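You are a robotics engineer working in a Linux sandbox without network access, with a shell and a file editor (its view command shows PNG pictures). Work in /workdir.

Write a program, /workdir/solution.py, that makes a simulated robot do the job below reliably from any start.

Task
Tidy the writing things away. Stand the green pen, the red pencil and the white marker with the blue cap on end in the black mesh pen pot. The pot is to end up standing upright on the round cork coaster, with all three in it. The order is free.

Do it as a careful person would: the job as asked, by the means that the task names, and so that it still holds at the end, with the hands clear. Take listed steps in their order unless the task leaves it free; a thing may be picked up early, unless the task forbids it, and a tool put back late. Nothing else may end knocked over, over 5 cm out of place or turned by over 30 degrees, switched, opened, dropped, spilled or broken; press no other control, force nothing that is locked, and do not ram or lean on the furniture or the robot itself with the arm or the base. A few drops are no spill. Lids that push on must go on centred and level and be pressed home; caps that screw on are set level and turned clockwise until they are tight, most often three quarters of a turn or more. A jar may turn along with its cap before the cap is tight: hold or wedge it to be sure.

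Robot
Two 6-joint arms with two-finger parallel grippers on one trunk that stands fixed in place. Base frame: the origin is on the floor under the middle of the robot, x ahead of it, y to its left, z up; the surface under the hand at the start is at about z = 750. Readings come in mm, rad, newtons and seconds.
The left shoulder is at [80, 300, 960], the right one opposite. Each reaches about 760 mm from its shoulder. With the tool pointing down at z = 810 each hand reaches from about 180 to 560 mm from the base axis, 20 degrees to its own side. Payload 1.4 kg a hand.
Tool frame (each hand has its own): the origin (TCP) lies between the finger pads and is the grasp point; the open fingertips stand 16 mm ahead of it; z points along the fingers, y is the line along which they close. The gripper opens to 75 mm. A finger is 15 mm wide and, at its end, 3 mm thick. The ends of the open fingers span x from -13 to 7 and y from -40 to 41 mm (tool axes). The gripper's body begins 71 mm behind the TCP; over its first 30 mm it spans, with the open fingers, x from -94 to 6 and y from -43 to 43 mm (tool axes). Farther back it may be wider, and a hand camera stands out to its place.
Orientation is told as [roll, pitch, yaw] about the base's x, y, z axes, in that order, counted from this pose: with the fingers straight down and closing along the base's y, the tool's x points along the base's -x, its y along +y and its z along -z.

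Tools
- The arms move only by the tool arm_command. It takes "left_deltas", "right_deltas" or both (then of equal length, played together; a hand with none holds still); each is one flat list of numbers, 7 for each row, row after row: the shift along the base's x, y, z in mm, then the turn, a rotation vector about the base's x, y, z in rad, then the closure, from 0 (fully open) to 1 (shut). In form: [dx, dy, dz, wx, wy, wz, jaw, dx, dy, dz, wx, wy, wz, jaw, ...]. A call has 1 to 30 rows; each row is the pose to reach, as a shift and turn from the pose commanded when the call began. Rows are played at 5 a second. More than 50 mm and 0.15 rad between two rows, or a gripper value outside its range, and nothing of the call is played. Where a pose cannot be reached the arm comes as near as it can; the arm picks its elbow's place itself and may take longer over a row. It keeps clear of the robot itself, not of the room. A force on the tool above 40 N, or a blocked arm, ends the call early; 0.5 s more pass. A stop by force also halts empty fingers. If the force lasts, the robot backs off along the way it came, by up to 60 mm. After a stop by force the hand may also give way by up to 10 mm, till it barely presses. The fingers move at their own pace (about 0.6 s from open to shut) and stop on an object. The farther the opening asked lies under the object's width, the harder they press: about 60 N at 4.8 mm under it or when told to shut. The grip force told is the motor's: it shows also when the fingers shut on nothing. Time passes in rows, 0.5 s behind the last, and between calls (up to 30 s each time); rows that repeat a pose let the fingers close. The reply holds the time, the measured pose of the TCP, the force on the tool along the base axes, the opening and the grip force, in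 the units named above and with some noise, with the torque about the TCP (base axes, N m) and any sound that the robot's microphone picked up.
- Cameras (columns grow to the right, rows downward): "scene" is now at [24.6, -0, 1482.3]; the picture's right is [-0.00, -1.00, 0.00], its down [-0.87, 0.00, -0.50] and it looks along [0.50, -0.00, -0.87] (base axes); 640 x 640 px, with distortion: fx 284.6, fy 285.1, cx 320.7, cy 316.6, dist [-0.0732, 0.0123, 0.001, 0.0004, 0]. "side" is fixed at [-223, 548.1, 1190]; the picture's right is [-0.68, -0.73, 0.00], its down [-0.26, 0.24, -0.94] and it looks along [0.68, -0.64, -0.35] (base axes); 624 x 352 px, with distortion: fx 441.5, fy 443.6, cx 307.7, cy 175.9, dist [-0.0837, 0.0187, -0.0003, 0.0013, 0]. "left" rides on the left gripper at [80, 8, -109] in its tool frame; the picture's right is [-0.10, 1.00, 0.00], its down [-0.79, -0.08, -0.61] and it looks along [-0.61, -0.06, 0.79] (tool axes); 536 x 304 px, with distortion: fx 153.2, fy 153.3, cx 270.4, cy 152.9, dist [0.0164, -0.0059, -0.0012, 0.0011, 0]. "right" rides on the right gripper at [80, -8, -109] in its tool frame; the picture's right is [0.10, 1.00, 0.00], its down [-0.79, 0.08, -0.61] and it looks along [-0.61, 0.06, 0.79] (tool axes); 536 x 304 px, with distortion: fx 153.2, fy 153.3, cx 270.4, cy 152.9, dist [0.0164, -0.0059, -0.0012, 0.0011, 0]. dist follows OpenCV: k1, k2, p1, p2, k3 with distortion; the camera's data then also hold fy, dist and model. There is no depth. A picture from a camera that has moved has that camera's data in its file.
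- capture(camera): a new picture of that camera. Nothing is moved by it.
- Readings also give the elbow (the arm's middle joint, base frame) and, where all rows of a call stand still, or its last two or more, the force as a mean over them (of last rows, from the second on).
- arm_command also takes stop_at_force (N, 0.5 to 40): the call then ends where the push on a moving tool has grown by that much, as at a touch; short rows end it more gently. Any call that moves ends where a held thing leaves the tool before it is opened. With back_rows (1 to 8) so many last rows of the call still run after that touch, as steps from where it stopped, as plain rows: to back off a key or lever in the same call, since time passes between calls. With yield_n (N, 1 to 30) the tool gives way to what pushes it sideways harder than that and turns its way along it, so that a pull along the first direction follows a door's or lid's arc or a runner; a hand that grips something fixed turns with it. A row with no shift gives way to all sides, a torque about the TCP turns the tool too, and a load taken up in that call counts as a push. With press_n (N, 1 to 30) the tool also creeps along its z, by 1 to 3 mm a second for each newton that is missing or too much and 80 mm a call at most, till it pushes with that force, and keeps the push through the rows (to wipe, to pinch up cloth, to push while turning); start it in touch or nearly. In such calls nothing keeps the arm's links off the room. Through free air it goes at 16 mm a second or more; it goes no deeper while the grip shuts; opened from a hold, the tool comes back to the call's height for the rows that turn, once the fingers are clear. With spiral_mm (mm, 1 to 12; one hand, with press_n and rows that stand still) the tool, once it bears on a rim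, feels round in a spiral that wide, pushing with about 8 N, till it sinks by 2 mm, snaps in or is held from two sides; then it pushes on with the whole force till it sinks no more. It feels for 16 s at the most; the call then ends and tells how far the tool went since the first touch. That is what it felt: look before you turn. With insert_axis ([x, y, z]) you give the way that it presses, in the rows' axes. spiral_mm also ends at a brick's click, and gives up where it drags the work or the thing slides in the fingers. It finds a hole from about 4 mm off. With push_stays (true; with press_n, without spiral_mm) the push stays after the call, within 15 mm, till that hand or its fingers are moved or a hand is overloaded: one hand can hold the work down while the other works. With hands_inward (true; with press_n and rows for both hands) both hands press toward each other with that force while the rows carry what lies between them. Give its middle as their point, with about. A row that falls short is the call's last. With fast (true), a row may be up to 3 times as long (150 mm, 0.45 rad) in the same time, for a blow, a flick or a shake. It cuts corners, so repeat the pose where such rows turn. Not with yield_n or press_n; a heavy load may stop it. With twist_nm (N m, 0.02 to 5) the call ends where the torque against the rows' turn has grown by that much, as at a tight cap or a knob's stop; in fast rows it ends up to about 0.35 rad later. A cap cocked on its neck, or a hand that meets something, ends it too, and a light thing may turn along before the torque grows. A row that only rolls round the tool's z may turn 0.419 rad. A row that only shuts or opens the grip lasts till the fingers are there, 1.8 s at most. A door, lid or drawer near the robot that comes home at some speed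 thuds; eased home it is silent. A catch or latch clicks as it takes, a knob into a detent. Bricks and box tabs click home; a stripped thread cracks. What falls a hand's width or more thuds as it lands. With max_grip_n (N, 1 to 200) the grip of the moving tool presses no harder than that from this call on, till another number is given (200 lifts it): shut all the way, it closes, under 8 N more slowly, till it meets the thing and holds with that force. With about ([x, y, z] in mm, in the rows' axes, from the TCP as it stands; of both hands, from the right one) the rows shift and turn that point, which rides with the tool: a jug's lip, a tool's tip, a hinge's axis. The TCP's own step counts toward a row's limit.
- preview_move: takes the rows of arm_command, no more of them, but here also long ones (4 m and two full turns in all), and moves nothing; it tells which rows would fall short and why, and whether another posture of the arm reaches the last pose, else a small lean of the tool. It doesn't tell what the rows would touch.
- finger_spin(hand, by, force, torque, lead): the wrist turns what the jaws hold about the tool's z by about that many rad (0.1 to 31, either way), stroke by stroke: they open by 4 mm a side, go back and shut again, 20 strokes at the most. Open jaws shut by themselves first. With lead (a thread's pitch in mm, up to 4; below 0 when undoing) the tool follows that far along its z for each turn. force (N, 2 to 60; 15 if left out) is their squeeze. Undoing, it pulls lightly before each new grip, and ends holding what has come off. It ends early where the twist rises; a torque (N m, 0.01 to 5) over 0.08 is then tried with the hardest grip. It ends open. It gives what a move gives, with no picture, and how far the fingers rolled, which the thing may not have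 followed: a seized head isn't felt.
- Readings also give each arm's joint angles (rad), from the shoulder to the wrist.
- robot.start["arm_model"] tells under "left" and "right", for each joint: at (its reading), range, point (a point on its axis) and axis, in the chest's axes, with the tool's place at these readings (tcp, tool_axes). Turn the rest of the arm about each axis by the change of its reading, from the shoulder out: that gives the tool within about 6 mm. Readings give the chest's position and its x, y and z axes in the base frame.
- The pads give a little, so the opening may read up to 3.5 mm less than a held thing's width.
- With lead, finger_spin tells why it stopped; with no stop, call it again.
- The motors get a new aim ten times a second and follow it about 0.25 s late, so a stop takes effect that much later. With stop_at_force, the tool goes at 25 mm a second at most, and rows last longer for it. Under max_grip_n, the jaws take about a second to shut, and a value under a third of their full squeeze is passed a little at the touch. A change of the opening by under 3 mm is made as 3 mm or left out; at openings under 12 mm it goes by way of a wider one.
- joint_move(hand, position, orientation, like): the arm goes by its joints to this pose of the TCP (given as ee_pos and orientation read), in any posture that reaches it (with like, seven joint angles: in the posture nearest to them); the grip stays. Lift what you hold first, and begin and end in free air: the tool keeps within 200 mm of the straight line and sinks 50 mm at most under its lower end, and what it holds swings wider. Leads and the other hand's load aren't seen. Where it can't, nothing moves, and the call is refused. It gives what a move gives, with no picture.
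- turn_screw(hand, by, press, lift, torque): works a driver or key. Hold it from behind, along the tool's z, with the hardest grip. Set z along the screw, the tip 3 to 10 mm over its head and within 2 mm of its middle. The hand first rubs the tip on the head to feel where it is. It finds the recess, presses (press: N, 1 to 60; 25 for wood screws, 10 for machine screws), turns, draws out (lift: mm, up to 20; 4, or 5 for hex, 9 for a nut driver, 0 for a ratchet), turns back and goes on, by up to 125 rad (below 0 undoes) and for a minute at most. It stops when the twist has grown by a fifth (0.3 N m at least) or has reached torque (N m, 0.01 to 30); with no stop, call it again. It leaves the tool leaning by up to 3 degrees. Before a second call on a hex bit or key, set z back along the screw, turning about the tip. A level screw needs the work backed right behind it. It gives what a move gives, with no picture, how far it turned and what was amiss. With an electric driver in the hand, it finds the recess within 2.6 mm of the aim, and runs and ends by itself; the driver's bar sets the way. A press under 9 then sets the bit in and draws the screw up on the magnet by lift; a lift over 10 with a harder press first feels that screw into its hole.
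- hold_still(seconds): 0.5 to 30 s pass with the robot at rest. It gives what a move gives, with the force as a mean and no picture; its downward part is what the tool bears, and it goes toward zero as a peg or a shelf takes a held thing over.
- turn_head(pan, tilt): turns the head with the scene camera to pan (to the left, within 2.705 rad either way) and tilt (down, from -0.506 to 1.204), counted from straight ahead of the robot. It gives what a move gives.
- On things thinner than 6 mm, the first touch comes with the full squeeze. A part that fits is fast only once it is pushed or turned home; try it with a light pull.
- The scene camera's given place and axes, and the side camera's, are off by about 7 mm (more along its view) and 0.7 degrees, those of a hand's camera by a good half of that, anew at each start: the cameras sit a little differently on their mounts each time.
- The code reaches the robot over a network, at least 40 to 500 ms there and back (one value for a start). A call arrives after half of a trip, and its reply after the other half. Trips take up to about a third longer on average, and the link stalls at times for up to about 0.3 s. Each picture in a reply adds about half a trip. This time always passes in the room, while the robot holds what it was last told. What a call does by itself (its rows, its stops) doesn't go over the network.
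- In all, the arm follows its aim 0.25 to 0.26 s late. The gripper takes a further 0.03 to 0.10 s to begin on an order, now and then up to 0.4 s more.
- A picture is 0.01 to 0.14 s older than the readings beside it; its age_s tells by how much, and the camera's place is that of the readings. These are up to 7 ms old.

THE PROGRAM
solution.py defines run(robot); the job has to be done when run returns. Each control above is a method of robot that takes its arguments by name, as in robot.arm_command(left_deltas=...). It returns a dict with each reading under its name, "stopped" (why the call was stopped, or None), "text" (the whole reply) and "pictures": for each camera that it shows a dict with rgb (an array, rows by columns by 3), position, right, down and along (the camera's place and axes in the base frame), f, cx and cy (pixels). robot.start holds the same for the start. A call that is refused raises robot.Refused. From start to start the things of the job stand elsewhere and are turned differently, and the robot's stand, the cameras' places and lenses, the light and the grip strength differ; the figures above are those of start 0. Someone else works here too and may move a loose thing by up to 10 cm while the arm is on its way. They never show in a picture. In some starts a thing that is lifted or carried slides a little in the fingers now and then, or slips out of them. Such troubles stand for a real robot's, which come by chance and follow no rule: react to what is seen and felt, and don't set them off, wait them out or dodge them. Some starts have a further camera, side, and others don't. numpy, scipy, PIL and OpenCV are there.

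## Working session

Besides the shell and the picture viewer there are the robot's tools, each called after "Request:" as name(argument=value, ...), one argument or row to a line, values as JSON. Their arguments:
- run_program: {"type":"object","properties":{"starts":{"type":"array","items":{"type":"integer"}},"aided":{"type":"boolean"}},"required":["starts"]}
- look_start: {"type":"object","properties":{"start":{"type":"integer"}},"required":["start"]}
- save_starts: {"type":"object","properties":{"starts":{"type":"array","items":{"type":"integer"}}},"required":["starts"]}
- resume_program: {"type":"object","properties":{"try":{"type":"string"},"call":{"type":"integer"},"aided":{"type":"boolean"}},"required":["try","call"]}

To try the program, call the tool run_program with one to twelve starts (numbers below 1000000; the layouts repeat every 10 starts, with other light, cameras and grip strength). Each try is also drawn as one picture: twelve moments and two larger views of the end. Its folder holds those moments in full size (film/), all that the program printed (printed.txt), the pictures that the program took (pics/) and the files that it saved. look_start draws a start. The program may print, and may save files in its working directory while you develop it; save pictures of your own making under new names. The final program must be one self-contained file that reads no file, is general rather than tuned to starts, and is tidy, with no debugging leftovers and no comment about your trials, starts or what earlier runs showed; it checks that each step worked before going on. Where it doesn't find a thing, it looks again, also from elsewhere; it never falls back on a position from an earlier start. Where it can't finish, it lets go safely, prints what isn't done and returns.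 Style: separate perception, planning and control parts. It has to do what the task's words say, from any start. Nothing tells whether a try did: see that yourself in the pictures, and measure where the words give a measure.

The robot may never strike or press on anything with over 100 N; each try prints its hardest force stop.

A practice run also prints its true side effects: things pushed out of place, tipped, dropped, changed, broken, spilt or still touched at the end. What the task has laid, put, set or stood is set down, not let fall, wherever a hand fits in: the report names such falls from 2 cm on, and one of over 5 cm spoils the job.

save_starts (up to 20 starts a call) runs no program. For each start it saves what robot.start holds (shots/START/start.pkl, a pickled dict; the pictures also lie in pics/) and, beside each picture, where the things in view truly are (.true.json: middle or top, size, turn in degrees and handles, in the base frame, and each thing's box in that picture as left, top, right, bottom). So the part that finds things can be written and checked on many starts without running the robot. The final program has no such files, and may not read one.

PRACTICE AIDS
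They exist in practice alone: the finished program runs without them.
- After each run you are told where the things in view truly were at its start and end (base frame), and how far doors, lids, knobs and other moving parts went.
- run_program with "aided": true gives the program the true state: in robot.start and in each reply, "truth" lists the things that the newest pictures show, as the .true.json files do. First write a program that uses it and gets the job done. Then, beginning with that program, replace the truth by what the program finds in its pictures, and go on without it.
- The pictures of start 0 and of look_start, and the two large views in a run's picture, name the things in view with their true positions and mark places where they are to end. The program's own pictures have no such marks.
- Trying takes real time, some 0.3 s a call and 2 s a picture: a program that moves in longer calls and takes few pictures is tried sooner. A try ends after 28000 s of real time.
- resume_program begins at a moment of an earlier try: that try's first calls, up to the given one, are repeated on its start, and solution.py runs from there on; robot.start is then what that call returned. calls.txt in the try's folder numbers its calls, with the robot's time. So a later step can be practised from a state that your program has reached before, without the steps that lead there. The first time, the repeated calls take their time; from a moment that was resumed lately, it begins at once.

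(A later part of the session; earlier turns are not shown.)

View /workdir/dev/m5.png

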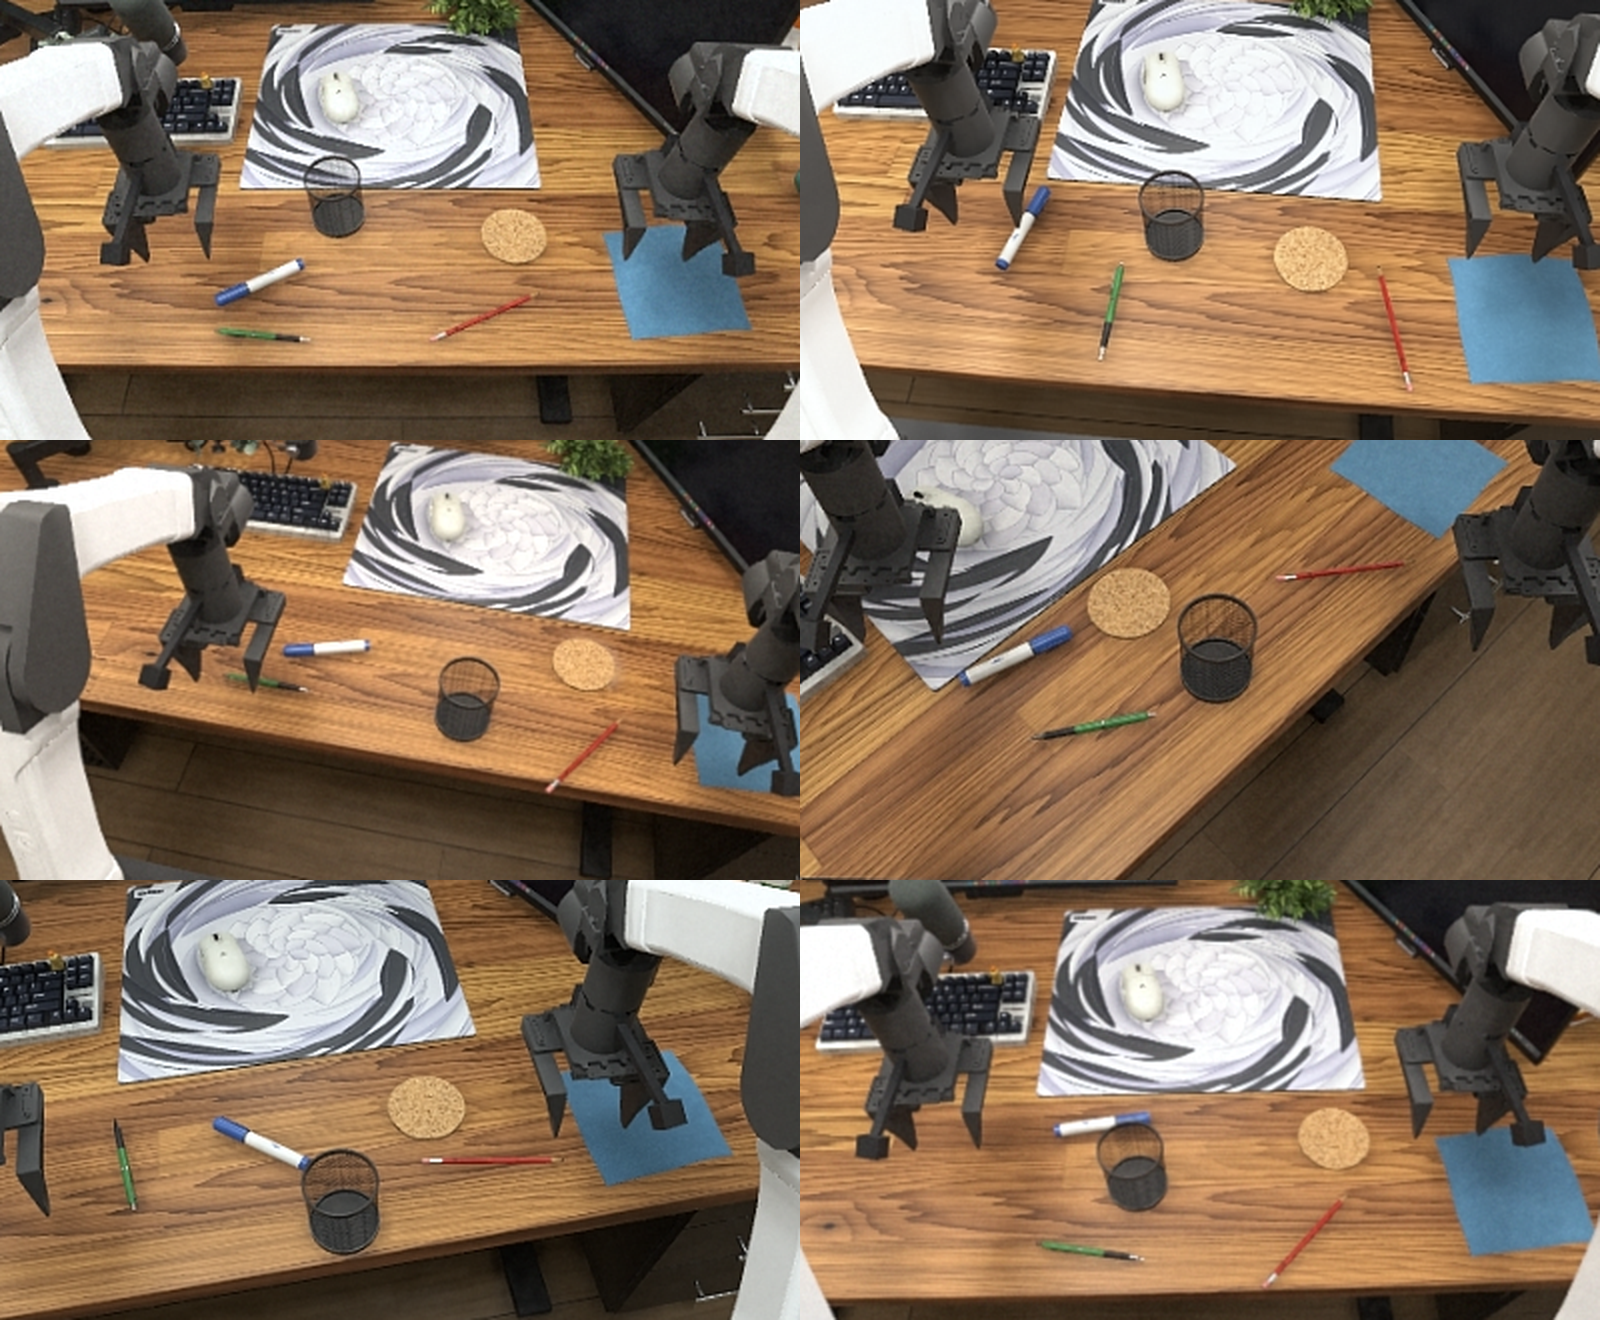

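View /workdir/dev/m9.png

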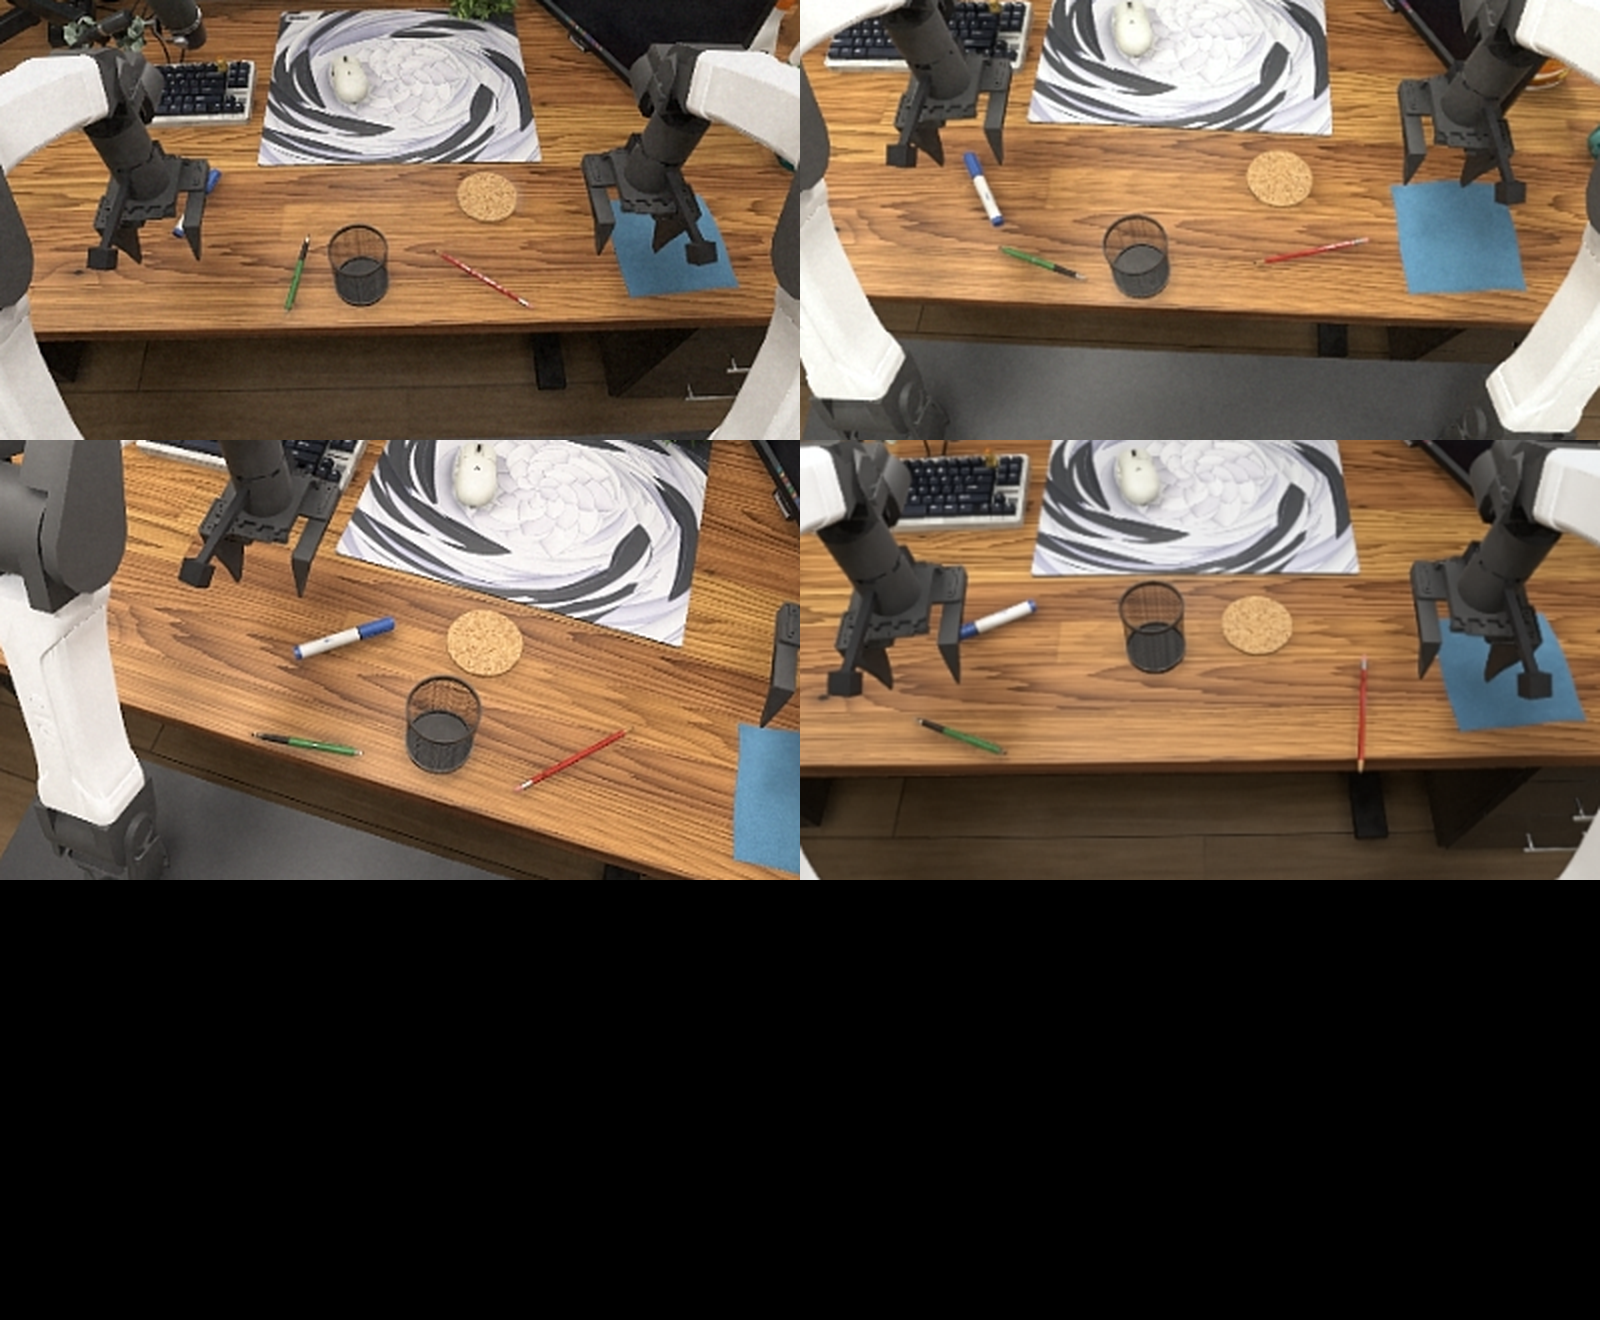

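```bash
cd /workdir; python3 -c "
from PIL import Image
W=Image.new('RGB',(1608,912))
W.paste(Image.open('shots/0/pics/000_left.png').resize((1608,912),Image.LANCZOS),(0,0))
W.save('dev/a.png')
W=Image.new('RGB',(1400,700))
W.paste(Image.open('shots/0/pics/000_side.png').crop((320,10,460,160)).resize((653,700),Image.LANCZOS),(0,0))
W.paste(Image.open('shots/0/pics/000_side.png').crop((60,40,260,240)).resize((700,700),Image.LANCZOS),(700,0))
W.save('dev/b.png')
"
```

```text
(no output)
```

View /workdir/dev/a.png

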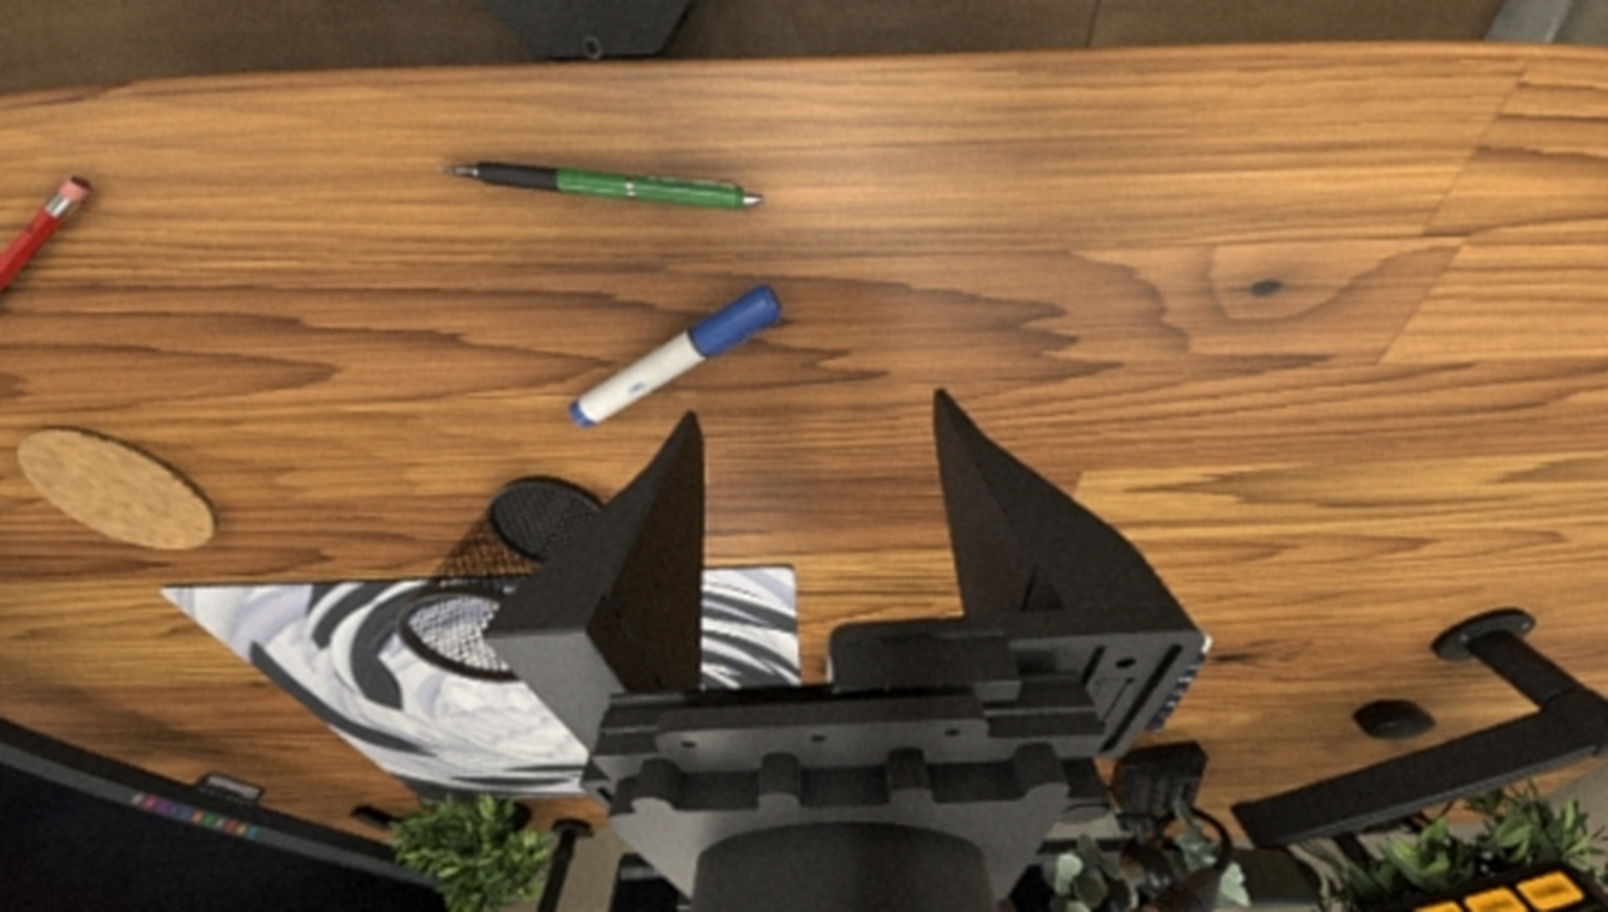

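View /workdir/dev/b.png

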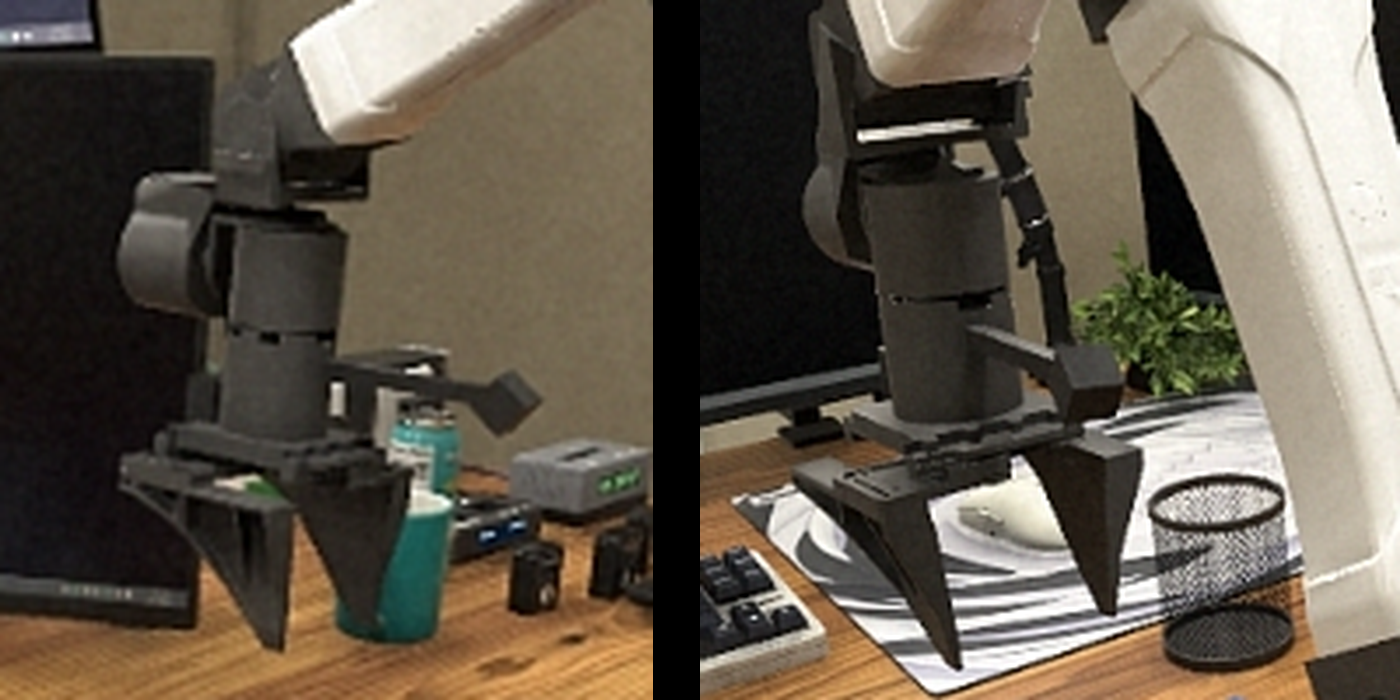

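```bash
cd /workdir; cat > dev/kin0.py <<'E'
import numpy as np, pickle, time
from scipy.spatial.transform import Rotation as Rot
R0=np.diag([-1.,1,-1])
def rv(v): return Rot.from_rotvec(v).as_matrix()
def logR(R): return Rot.from_matrix(R).as_rotvec()
def pose(rep,h):
    return np.array(rep[h+'_ee_pos'],float), Rot.from_euler('xyz',rep[h+'_orientation']).as_matrix()@R0
def fk_model(m,q):
    R=np.eye(3);t=np.zeros(3)
    for i in range(7):
        a=np.array(m['axis'][i]);p=np.array(m['point'][i])
        if not a.any(): continue
        Ri=rv(a/np.linalg.norm(a)*(q[i]-m['at'][i])); ti=p-Ri@p
        t=R@ti+t;R=R@Ri
    return R@np.array(m['tcp'])+t, R@np.array(m['tool_axes']).T, 
class Rob:
    def __init__(s,robot):
        s.r=robot;s.last=robot.start;s.log=[]
        s.jaw={'left':0,'right':0}
    def call(s,name,tag='',**k):
        t=time.time()
        rep=getattr(s.r,name)(**k)
        if 'left_ee_pos' in rep: s.last=rep
        s.log.append((name,tag,k,rep))
        print(name,tag,'t',rep.get('clock'),'real %.1f'%(time.time()-t),list(rep.get('pictures',{})),rep['stopped'])
        return rep
    def go(s,h,p,R,jaw=None,tag='',step=30,astep=0.1,hold=1,**k):
        p0,Ra=pose(s.last,h)
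        if jaw is not None: s.jaw[h]=jaw
        d=np.array(p)-p0;w=logR(R@Ra.T)
        n=int(max(1,np.ceil(np.linalg.norm(d)/step),np.ceil(np.linalg.norm(w)/astep)))
        n=min(n,30-hold)
        rows=[]
        for i in list(range(1,n+1))+[n]*hold:
            rows+=list(d*i/n)+list(w*i/n)+[s.jaw[h]]
        rep=s.call('arm_command',tag,**{h+'_deltas':[float(x) for x in rows]},**k)
        p1,R1=pose(rep,h)
        print('   err',(p1-p).round(1),np.degrees(logR(R1@R.T)).round(1),'F',rep[h+'_ft_force'],'w',rep[h+'_gripper_width'],'q',rep[h+'_joint angles'])
        return rep
    def save(s):
        pickle.dump(s.log,open('log.pkl','wb'))
def tool(yaw=0,pitch=0,roll=0):
    return Rot.from_euler('xyz',np.radians([roll,pitch,yaw])).as_matrix()@R0
E
cat dev/kin0.py > solution.py; cat >> solution.py <<'E'
def run(robot):
    r=Rob(robot)
    rep=r.call('turn_head',pan=0,tilt=1.05)
    rep=r.go('left',[300,400,950],tool(0))
    print(rep['text']); print(rep.keys())
    rep=r.go('right',[300,-400,950],tool(0))
    rep=r.call('capture',camera='scene');print(rep['text']); print(rep.keys())
    r.go('left',[400,200,850],tool(0,20));r.call('capture',camera='left')
    r.go('left',[400,200,850],tool(0,20))
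    r.go('left',[400,200,850],tool(0,20))
    r.go('left',[400,200,820],tool(60,0));r.call('capture',camera='left')
    r.go('left',[400,200,820],tool(-60,0));r.call('capture',camera='left')
    r.go('left',[400,150,950],tool(-30,-50),jaw=0.85);r.call('capture',camera='left');r.call('capture',camera='scene')
    r.go('left',[400,50,950],tool(0,0),jaw=0);r.call('capture',camera='left')
    r.go('right',[400,-150,900],tool(-90,0));r.call('capture',camera='right')
    r.go('right',[400,-130,930],tool(90,-40));r.call('capture',camera='right');r.call('capture',camera='scene')
    rep=robot.preview_move(left_deltas=[500,0,0,0,0,0,0]);print(rep)
    r.save()
E
```

```text
(no output)
```

Request:
run_program(
  starts=[0],
  aided=true,
)

```text
start 0: the program ran to its end; ended at 36 s after 23 calls; force stops 0; side effects: none; picture: runs/002_start0/film.png
truly, at the start (base frame, mm): pencil middle [371.0, -96.0, 754.0], turned -65.0 degrees; pen pot middle [546.0, 120.0, 799.0], turned 89.0 degrees; pen middle [341.0, 214.0, 755.0], turned -96.0 degrees; marker pen middle [426.0, 228.0, 759.0], turned 119.0 degrees; coaster middle [507.0, -149.0, 753.0], turned 166.0 degrees; microfibre cloth middle [433.0, -382.0, 751.0], its own corners [[335.0, -298.0, 751.0], [348.0, -475.0, 751.0], [525.0, -463.0, 751.0], [512.0, -287.0, 751.0]], 100% lying open; forward arrow key middle [719.0, 329.0, 776.0], slid to -0.0 (shut 0.0, open 3.0); down arrow key middle [719.0, 348.0, 776.0], slid to -0.0 (shut 0.0, open 3.0); foam windscreen middle [710.0, 375.0, 1011.0], turned -88.0 degrees; back arrow key middle [719.0, 367.0, 776.0], slid to -0.0 (shut 0.0, open 3.0); fn key middle [719.0, 396.0, 776.0], slid to -0.0 (shut 0.0, open 3.0); microphone middle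 [737.0, 379.0, 953.0], turned to -0.0 degrees (shut 0.0, open -45.0); menu key middle [719.0, 420.0, 776.0], slid to -0.0 (shut 0.0, open 3.0); up arrow key middle [738.0, 348.0, 778.0], slid to -0.0 (shut 0.0, open 3.0); second shift key middle [738.0, 387.0, 778.0], slid to -0.0 (shut 0.0, open 3.0); second alt key middle [719.0, 444.0, 776.0], slid to -0.0 (shut 0.0, open 3.0)
truly, at the end (base frame, mm): pencil middle [371.0, -96.0, 754.0], turned -65.0 degrees; pen pot middle [546.0, 120.0, 799.0], turned 89.0 degrees; pen middle [341.0, 214.0, 755.0], turned -96.0 degrees; marker pen middle [426.0, 228.0, 759.0], turned 119.0 degrees; coaster middle [507.0, -149.0, 753.0], turned 166.0 degrees; microfibre cloth middle [433.0, -382.0, 751.0], its own corners [[335.0, -298.0, 751.0], [348.0, -475.0, 751.0], [525.0, -463.0, 751.0], [512.0, -287.0, 751.0]], 100% lying open; computer mouse middle [799.0, 133.0, 773.0], turned -79.0 degrees; foam windscreen middle [710.0, 375.0, 1011.0], turned -88.0 degrees; mouse pad middle [810.0, 41.0, 752.0], turned -90.0 degrees; forward arrow key middle [719.0, 329.0, 776.0], slid to -0.0 (shut 0.0, open 3.0)
truly, parts that move: forward arrow key slides from 0 (shut) to 3 (open) mm: -0 at the start, -0 to -0 on the way, -0 at the end; down arrow key slides from 0 (shut) to 3 (open) mm: -0 at the start, -0 to -0 on the way, -0 at the end; back arrow key slides from 0 (shut) to 3 (open) mm: -0 at the start, -0 to -0 on the way, -0 at the end; fn key slides from 0 (shut) to 3 (open) mm: -0 at the start, -0 to -0 on the way, -0 at the end; microphone turns from 0 (shut) to -45 (open) degrees: -0 at the start, -0 to -0 on the way, -0 at the end; menu key slides from 0 (shut) to 3 (open) mm: -0 at the start, -0 to -0 on the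 way, -0 at the end; up arrow key slides from 0 (shut) to 3 (open) mm: -0 at the start, -0 to -0 on the way, -0 at the end; second shift key slides from 0 (shut) to 3 (open) mm: -0 at the start, -0 to -0 on the way, -0 at the end
7, 1.583, 0.574]
capture  t None real 0.9 ['left'] None
arm_command  t 29.1 real 2.8 [] None
   err [-6.4 -1.1  2.1] [ 0.2 -0.2  0.2] F [-6.2, -3.3, -1.0] w 75.0 q [0.304, 0.332, 0.0, 1.749, 1.056, 1.569, 1.873]
capture  t None real 1.3 ['right'] None
arm_command  t 35.9 real 4.5 [] None
   err [2.2 2.2 1.3] [ 0.1  0.1 -0.1] F [-4.8, 0.5, -0.7] w 75.0 q [0.281, 0.279, 0.0, 1.751, 0.881, 0.904, -1.206]
capture  t None real 1.4 ['right'] None
capture  t None real 1.2 ['scene'] None
{'stopped': None, 'text': 'left hand would fall short: row 1 (row 1: joint 4 at its end (1 is at the shoulder); short by 496.0 mm and 0.0 rad; no clear posture reaches the last pose from here)', 'left hand would fall short': 'row 1 (row 1: joint 4 at its end (1 is at the shoulder); short by 496.0 mm and 0.0 rad; no clear posture reaches the last pose from here)', 'truth': [{'name': 'pencil', 'centre': [371.0, -96.0, 754.0], 'size': [172.0, 8.0, 8.0], 'yaw': -65.0, 'tilt': 0, 'foot_top_z': [750.0, 758.0]}, {'name': 'pen pot', 'centre': [546.0, 120.0, 799.0], 'size': [80.0, 80.0, 98.0], 'yaw': 89.0, 'tilt': 0, 'foot_top_z': [750.0, 848.0]}, {'name': 'pen', 'centre': [341.0, 214.0, 755.0], 'size': [142.0, 12.0, 10.0], 'yaw': -96.0, 'tilt': 0, 'foot_top_z': [750.0, 760.0]}, {'name': 'marker pen', 'centre': [426.0, 228.0, 759.0], 'size': [135.0, 20.0, 18.0], 'yaw': 119.0, 'tilt': 0, 'foot_top_z': [750.0, 768.0]}, {'name': 'coaster', 'centre': [507.0, -149.0, 753.0], 'size': [100.0, 100.0, 6.0], 'yaw': 166.0, 'tilt': 0, 'foot_top_z': [750.0, 756.0]}, {'name': 'microfibre cloth',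 'centre': [433.0, -382.0, 751.0], 'corners': [[525.0, -463.0, 751.0], [512.0, -287.0, 751.0], [335.0, -298.0, 751.0], [348.0, -475.0, 751.0]], 'top_z': 752.0, 'own_corners': [[335.0, -298.0, 751.0], [348.0, -475.0, 751.0], [525.0, -463.0, 751.0], [512.0, -287.0, 751.0]], 'lies_open': 1.0}, {'name': 'computer mouse', 'centre': [799.0, 133.0, 773.0], 'size': [64.0, 121.0, 39.0], 'yaw': -79.0, 'tilt': 0, 'foot_top_z': [754.0, 793.0]}, {'name': 'foam windscreen', 'centre': [710.0, 375.0, 1011.0], 'size': [61.0, 58.0, 110.0], 'yaw': -88.0, 'tilt': 25, 'foot_top_z': [947.0, 1075.0]}, {'name': 'mouse pad', 'centre': [810.0, 41.0, 752.0], 'size': [490.0, 420.0, 4.0], 'yaw': -90.0, 'tilt': 0, 'foot_top_z': [750.0, 754.0]}, {'name': 'forward arrow key', 'centre': [719.0, 329.0, 776.0], 'handles': [[719.0, 329.0, 781.0]], 'moves': 'slides', 'axis': [0.08, 0.0, -1.0], 'now': -0.0, 'shut_open': [0.0, 3.0]}], 'pictures': {}}
```

```bash
cd /workdir; ls runs/002_start0 runs/002_start0/pics runs/002_start0/film; cut -c1-260 runs/002_start0/printed.txt | head -75; head -5 runs/002_start0/calls.txt | cut -c1-300
```

```text
runs/002_start0:
calls.txt
film
film.png
log.pkl
pics
printed.txt
solution.py

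runs/002_start0/film:
00_0s.png
01_5s.png
02_5s.png
03_5s.png
04_13s.png
05_18s.png
06_22s.png
07_29s.png
08_36s.png
09_36s.png
10_36s.png
11_36s.png

runs/002_start0/pics:
000_left.json
000_left.png
000_right.json
000_right.png
000_scene.json
000_scene.png
000_side.json
000_side.png
005_scene.json
005_scene.png
007_left.json
007_left.png
012_left.json
012_left.png
015_left.json
015_left.png
017_left.json
017_left.png
018_scene.json
018_scene.png
020_left.json
020_left.png
023_right.json
023_right.png
026_right.json
026_right.png
027_scene.json
027_scene.png
turn_head  t 1.1 real 0.8 [] None
arm_command  t 3.1 real 1.5 [] None
   err [3.4 1.7 0. ] [0.6 0.2 0.3] F [3.6, 0.9, 0.5] w 75.0 q [-0.335, 0.131, 0.0, 1.806, 1.204, 1.581, -0.33]
clock: 3.1
left_ee_pos: [303.4, 401.7, 950.0]
left_orientation: [0.01, 0.003, 0.005]
left_ft_force: [3.6, 0.9, 0.5]
left_torque: [0.08, 0.0, 0.03]
left_gripper_width: 75.0
left_finger_force: 0.1
left_joint angles: [-0.335, 0.131, 0.0, 1.806, 1.204, 1.581, -0.33]
left_elbow: [111.0, 318.2, 1222.1]
right_ee_pos: [396.3, -299.5, 884.6]
right_orientation: [-0.005, 0.002, 0.011]
right_ft_force: [-0.5, -0.3, -0.4]
right_torque: [-0.02, -0.04, -0.01]
right_gripper_width: 75.0
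right_finger_force: 0.1
right_joint angles: [0.005, 0.466, 0.0, 1.63, 1.047, 1.576, -0.005]
right_elbow: [199.0, -298.8, 1196.1]
left joints allow a turn about the tool's z of: [1.745, -2.443]
chest position: [0.1, -0.1, 959.7]
chest axes: [[1.0, 0.0, 0.0], [0.0, 1.0, 0.0], [0.0, 0.0, 1.0]]
head pan, tilt: [0.0, 1.049]
dict_keys(['stopped', 'text', 'clock', 'left_ee_pos', 'left_orientation', 'left_ft_force', 'left_torque', 'left_gripper_width', 'left_finger_force', 'left_joint angles', 'left_elbow', 'right_ee_pos', 'right_orientation', 'right_ft_force', 'right_torque', 'righ
arm_command  t 5.1 real 1.4 [] None
   err [ 3.5 -1.7 -2.7] [-0.3  0.  -0.1] F [3.1, -0.1, 0.0] w 75.0 q [-0.337, 0.133, 0.0, 1.815, 1.194, 1.576, -0.335]
capture  t None real 2.0 ['scene'] None
taken
dict_keys(['stopped', 'text', 'taken', 'truth', 'pictures'])
arm_command  t 7.9 real 2.4 [] None
   err [ 0.3 -0.4  0.1] [-0.8 -1.  -0.3] F [-5.7, 3.2, 0.6] w 75.0 q [0.223, 0.895, 0.0, 1.162, 1.405, 1.489, 0.202]
capture  t None real 0.9 ['left'] None
arm_command  t 9.1 real 0.8 [] None
   err [-1.1 -0.8  0. ] [-0.3  0.1  0.1] F [-6.2, 0.5, 0.1] w 75.0 q [0.223, 0.911, 0.0, 1.141, 1.429, 1.489, 0.211]
arm_command  t 10.1 real 0.7 [] None
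   err [-1.5  0.3  0.6] [-0.1  0.2  0. ] F [-5.2, 1.2, -0.9] w 75.0 q [0.225, 0.911, 0.0, 1.141, 1.433, 1.494, 0.211]
arm_command  t 13.2 real 2.2 [] None
   err [-1.6 -1.8 -3.4] [-0.3  1.6  0.2] F [3.7, -1.1, -0.5] w 75.0 q [0.171, 0.541, 0.0, 1.813, 0.813, 1.562, 1.222]
capture  t None real 1.4 ['left'] None
arm_command  t 18.4 real 3.5 [] None
   err [ 0.   2.2 -1.3] [-0.4  1.2  0.7] F [3.4, -1.0, -1.9] w 75.0 q [0.351, 0.599, 0.0, 1.705, 0.853, 1.557, -0.684]
capture  t None real 1.4 ['left'] None
arm_command  t 21.5 real 2.5 [] None
   err [ 0.8 -1.1  2.2] [ 0.6 -0.6 -0.4] F [2.9, -0.4, 1.1] w 11.5 q [0.384, -0.159, 0.0, 2.295, 0.136, 1.468, -0.105]
capture  t None real 1.2 ['left'] None
capture  t None real 1.3 ['scene'] None
arm_command  t 24.9 real 2.2 [] None
   err [ 8.1 -2.7  2.9] [-0.8 -2.5 -0.1] F [-7.6, 6.1, -4.4] w 75.0 q [0.578, 0.796, 0.0, 0.815, 1.487, 1.583, 0.574]
capture  t None real 0.9 ['left'] None
arm_command  t 29.1 real 2.8 [] None
   err [-6.4 -1.1  2.1] [ 0.2 -0.2  0.2] F [-6.2, -3.3, -1.0] w 75.0 q [0.304, 0.332, 0.0, 1.749, 1.056, 1.569, 1.873]
capture  t None real 1.3 ['right'] None
arm_command  t 35.9 real 4.5 [] None
   err [2.2 2.2 1.3] [ 0.1  0.1 -0.1] F [-4.8, 0.5, -0.7] w 75.0 q [0.281, 0.279, 0.0, 1.751, 0.881, 0.904, -1.206]
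capture  t None real 1.4 ['right'] None
capture  t None real 1.2 ['scene'] None
{'stopped': None, 'text': 'left hand would fall short: row 1 (row 1: joint 4 at its end (1 is at the shoulder); short by 496.0 mm and 0.0 rad; no clear posture reaches the last pose from here)', 'left hand would fall short': 'row 1 (row 1: joint 4 at its end (
1 1.1 s turn_head
2 3.1 s arm_command
3 5.1 s arm_command
4 5.2 s capture
5 7.9 s arm_command
```

```bash
cd /workdir; cat > dev/mont.py <<'E'
import sys
from PIL import Image
def mont(files,out,cols=2,scale=1.0,crop=None):
    ims=[f if isinstance(f,Image.Image) else Image.open(f).convert('RGB') for f in files]
    if crop: ims=[i.crop(crop) for i in ims]
    ims=[i.resize((int(i.width*scale),int(i.height*scale)),Image.LANCZOS) for i in ims]
    w=max(i.width for i in ims);h=max(i.height for i in ims)
    W=Image.new('RGB',(w*cols,h*((len(ims)+cols-1)//cols)))
    for k,i in enumerate(ims): W.paste(i,((k%cols)*w,(k//cols)*h))
    W.save(out)
if __name__=='__main__':
    mont(sys.argv[4:],sys.argv[1],int(sys.argv[2]),float(sys.argv[3]))
E
cd runs/002_start0/pics; python3 ../../../dev/mont.py /workdir/dev/a.png 2 1.4 007_left.png 012_left.png 017_left.png 020_left.png 023_right.png 026_right.png; python3 -c "
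import sys; sys.path.insert(0,'/workdir/dev')
from mont import mont
mont(['005_scene.png','018_scene.png'],'/workdir/dev/b.png',2,1.6,(80,120,560,420))"
```

```text
(no output)
```

View /workdir/dev/a.png

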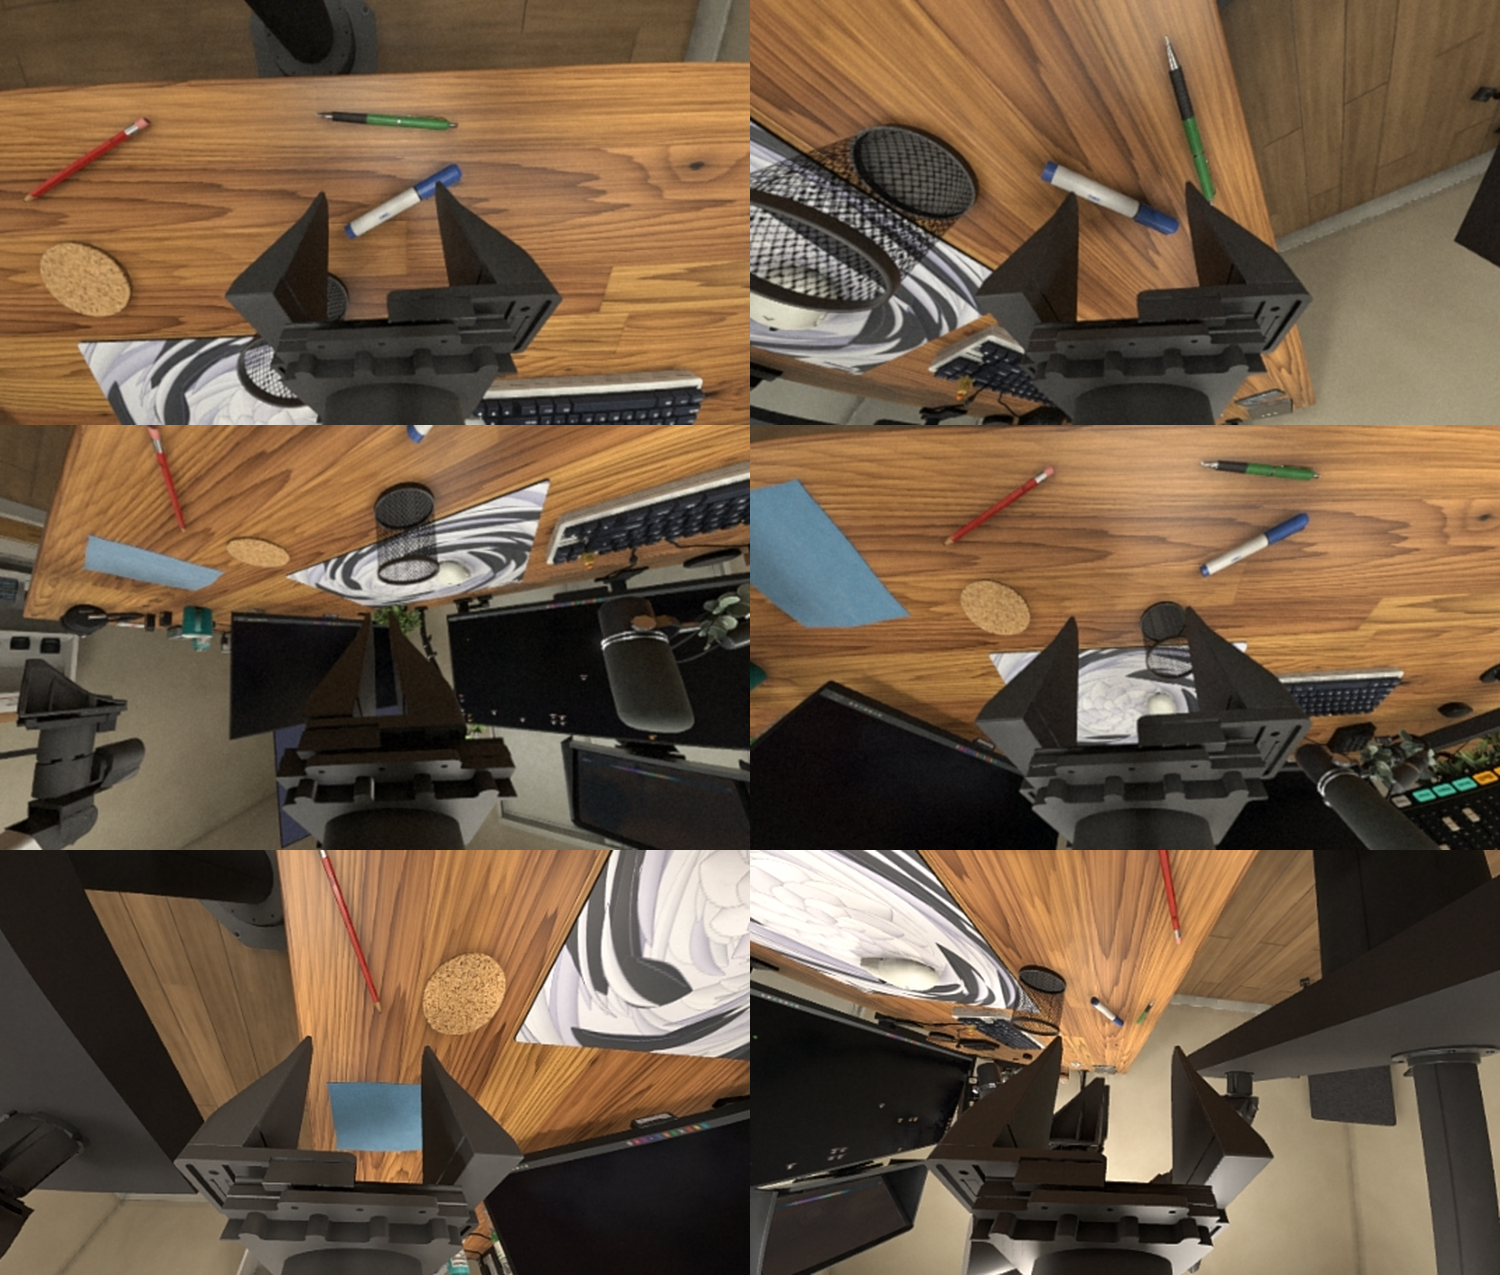

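View /workdir/dev/b.png

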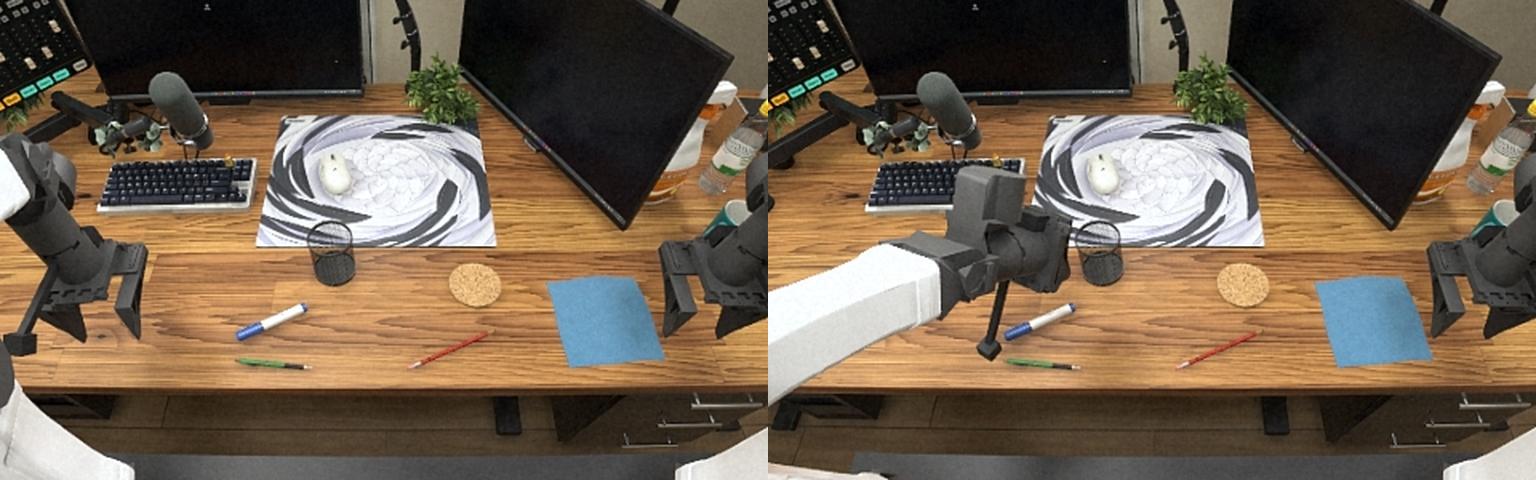

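```bash
cd /workdir; mkdir -p src; cat > src/a_base.py <<'E'
"""Stand a pen, a pencil and a marker in the mesh pot, and the pot on the coaster.

Parts: geometry, perception (pictures to places), planning (places to paths),
control (paths to calls) and the job itself.  Units are mm, rad and newtons.
"""
from dataclasses import dataclass, field, replace

import cv2
import numpy as np
from scipy import ndimage, optimize
from scipy.spatial.transform import Rotation

# ======================================================================
# Geometry
# ======================================================================

DESK_Z = 750.0
UP = np.array([0.0, 0.0, 1.0])
TOOL_DOWN = np.diag([-1.0, 1.0, -1.0])
HANDS = ("left", "right")


def unit(v):
    v = np.asarray(v, float)
    return v / np.maximum(np.linalg.norm(v, axis=-1, keepdims=True), 1e-9)


def turn(rotvec):
    return Rotation.from_rotvec(rotvec).as_matrix()


def rotvec(matrix):
    return Rotation.from_matrix(matrix).as_rotvec()


def heading(angle):
    """Level unit vector(s) at that angle from the base's x."""
    angle = np.asarray(angle, float)
    return np.stack([np.cos(angle), np.sin(angle), np.zeros_like(angle)], -1)


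def at_height(xy, z):
    return np.array([xy[0], xy[1], z], float)


@dataclass(frozen=True)
class Pose:
    """A place p and axes R (columns)."""
    p: np.ndarray
    R: np.ndarray

    def __matmul__(self, other):
        return Pose(self.p + self.R @ other.p, self.R @ other.R)

    def inverse(self):
        return Pose(-self.R.T @ self.p, self.R.T)

    def apply(self, points):
        return np.asarray(points, float) @ self.R.T + self.p

    def shifted(self, shift):
        return Pose(self.p + shift, self.R)

    def nudged(self, step):
        """Shifted by step[:3] and turned about its own place by step[3:], in the base's axes."""
        return Pose(self.p + step[:3], turn(step[3:]) @ self.R)

    def step_to(self, other):
        return np.concatenate([other.p - self.p, rotvec(other.R @ self.R.T)])


class View:
    """A picture with its lens and the camera's pose (axes: right, down, along)."""

    def __init__(self, picture):
        self.rgb = np.asarray(picture["rgb"])[..., :3].astype(np.float32)
        axes = np.column_stack([picture["right"], picture["down"], picture["along"]])
        self.pose = Pose(np.array(picture["position"], float), Rotation.from_matrix(axes).as_matrix())
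        self.focal = np.array([picture["f"], picture.get("fy", picture["f"])], float)
        self.centre = np.array([picture["cx"], picture["cy"]], float)
        self.dist = np.array(picture.get("dist", np.zeros(5)), float)
        self.clear = np.ones(self.rgb.shape[:2], np.float32)
        self.widest = 1.1 * np.max(np.sum(self.plane_points(self.corners()) ** 2, -1))

    def corners(self):
        rows, cols = self.rgb.shape[:2]
        return np.array([[0, 0], [cols, 0], [0, rows], [cols, rows]], float)

    def distort(self, xy):
        k1, k2, p1, p2, k3 = self.dist[:5]
        x, y = xy[..., 0], xy[..., 1]
        r2 = x * x + y * y
        radial = 1 + r2 * (k1 + r2 * (k2 + r2 * k3))
        return np.stack([x * radial + 2 * p1 * x * y + p2 * (r2 + 2 * x * x),
                         y * radial + p1 * (r2 + 2 * y * y) + 2 * p2 * x * y], -1)

    def plane_points(self, pixels):
        wanted = (np.asarray(pixels, float) - self.centre) / self.focal
        xy = wanted.copy()
        for _ in range(12):
            xy += wanted - self.distort(xy)
        return xy

    def project(self, points, pose=None):
        """Pixels of base-frame points; far outside the picture for points out of view."""
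        pose = pose or self.pose
        local = (np.asarray(points, float) - pose.p) @ pose.R
        depth = local[..., 2:]
        xy = local[..., :2] / np.maximum(depth, 1e-3)
        seen = (depth > 1) & (np.sum(xy * xy, -1, keepdims=True) < self.widest)
        return np.where(seen, self.distort(np.where(seen, xy, 0)) * self.focal + self.centre, -1e4)

    def rays(self, pixels):
        xy = self.plane_points(pixels)
        return unit(np.concatenate([xy, np.ones_like(xy[..., :1])], -1)) @ self.pose.R.T

    def pixel_size(self, points):
        """Millimetres that a pixel spans at these points."""
        return np.maximum((np.asarray(points) - self.pose.p) @ self.pose.R[:, 2], 1) / self.focal[0]


def sample(image, pixels):
    """Bilinear samples of an image at any array of pixels; zero outside."""
    pixels = np.asarray(pixels, np.float32)
    flat = pixels.reshape(-1, 2)
    padded = np.zeros((-(-len(flat) // 2048) * 2048, 2), np.float32)
    padded[:len(flat)] = flat
    out = cv2.remap(image, padded.reshape(-1, 2048, 2), None, cv2.INTER_LINEAR)
    return out.reshape((-1,) + image.shape[2:])[:len(flat)].reshape(pixels.shape[:-1] + image.shape[2:])


def blur(image, sigma):
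    return cv2.GaussianBlur(np.asarray(image, np.float32), (0, 0), sigma)


def masked_blur(image, mask, sigma):
    return blur(image * mask, sigma) / np.maximum(blur(mask, sigma), 1e-3)
E
cat > dev/t1.py <<'E'
import sys,pickle; sys.path.insert(0,'src')
from a_base import *
from PIL import Image
log=pickle.load(open('runs/002_start0/log.pkl','rb'))
pics=[(c,View(p)) for n,t,k,r in log for c,p in r['pictures'].items()]
xs=np.arange(800,200,-1.5);ys=np.arange(560,-560,-1.5)
G=np.stack(list(np.meshgrid(xs,ys,indexing='ij'))+[np.full((len(xs),len(ys)),750.)],-1)
out=[]
for i in (0,1,2,4,6,8):
    c,v=pics[i]; out.append(sample(v.rgb,v.project(G)))
im=np.vstack([np.hstack(out[i:i+2]) for i in (0,2,4)])
Image.fromarray(im.astype(np.uint8)).save('dev/a.png')
E
python3 dev/t1.py
```

```text
(no output)
```

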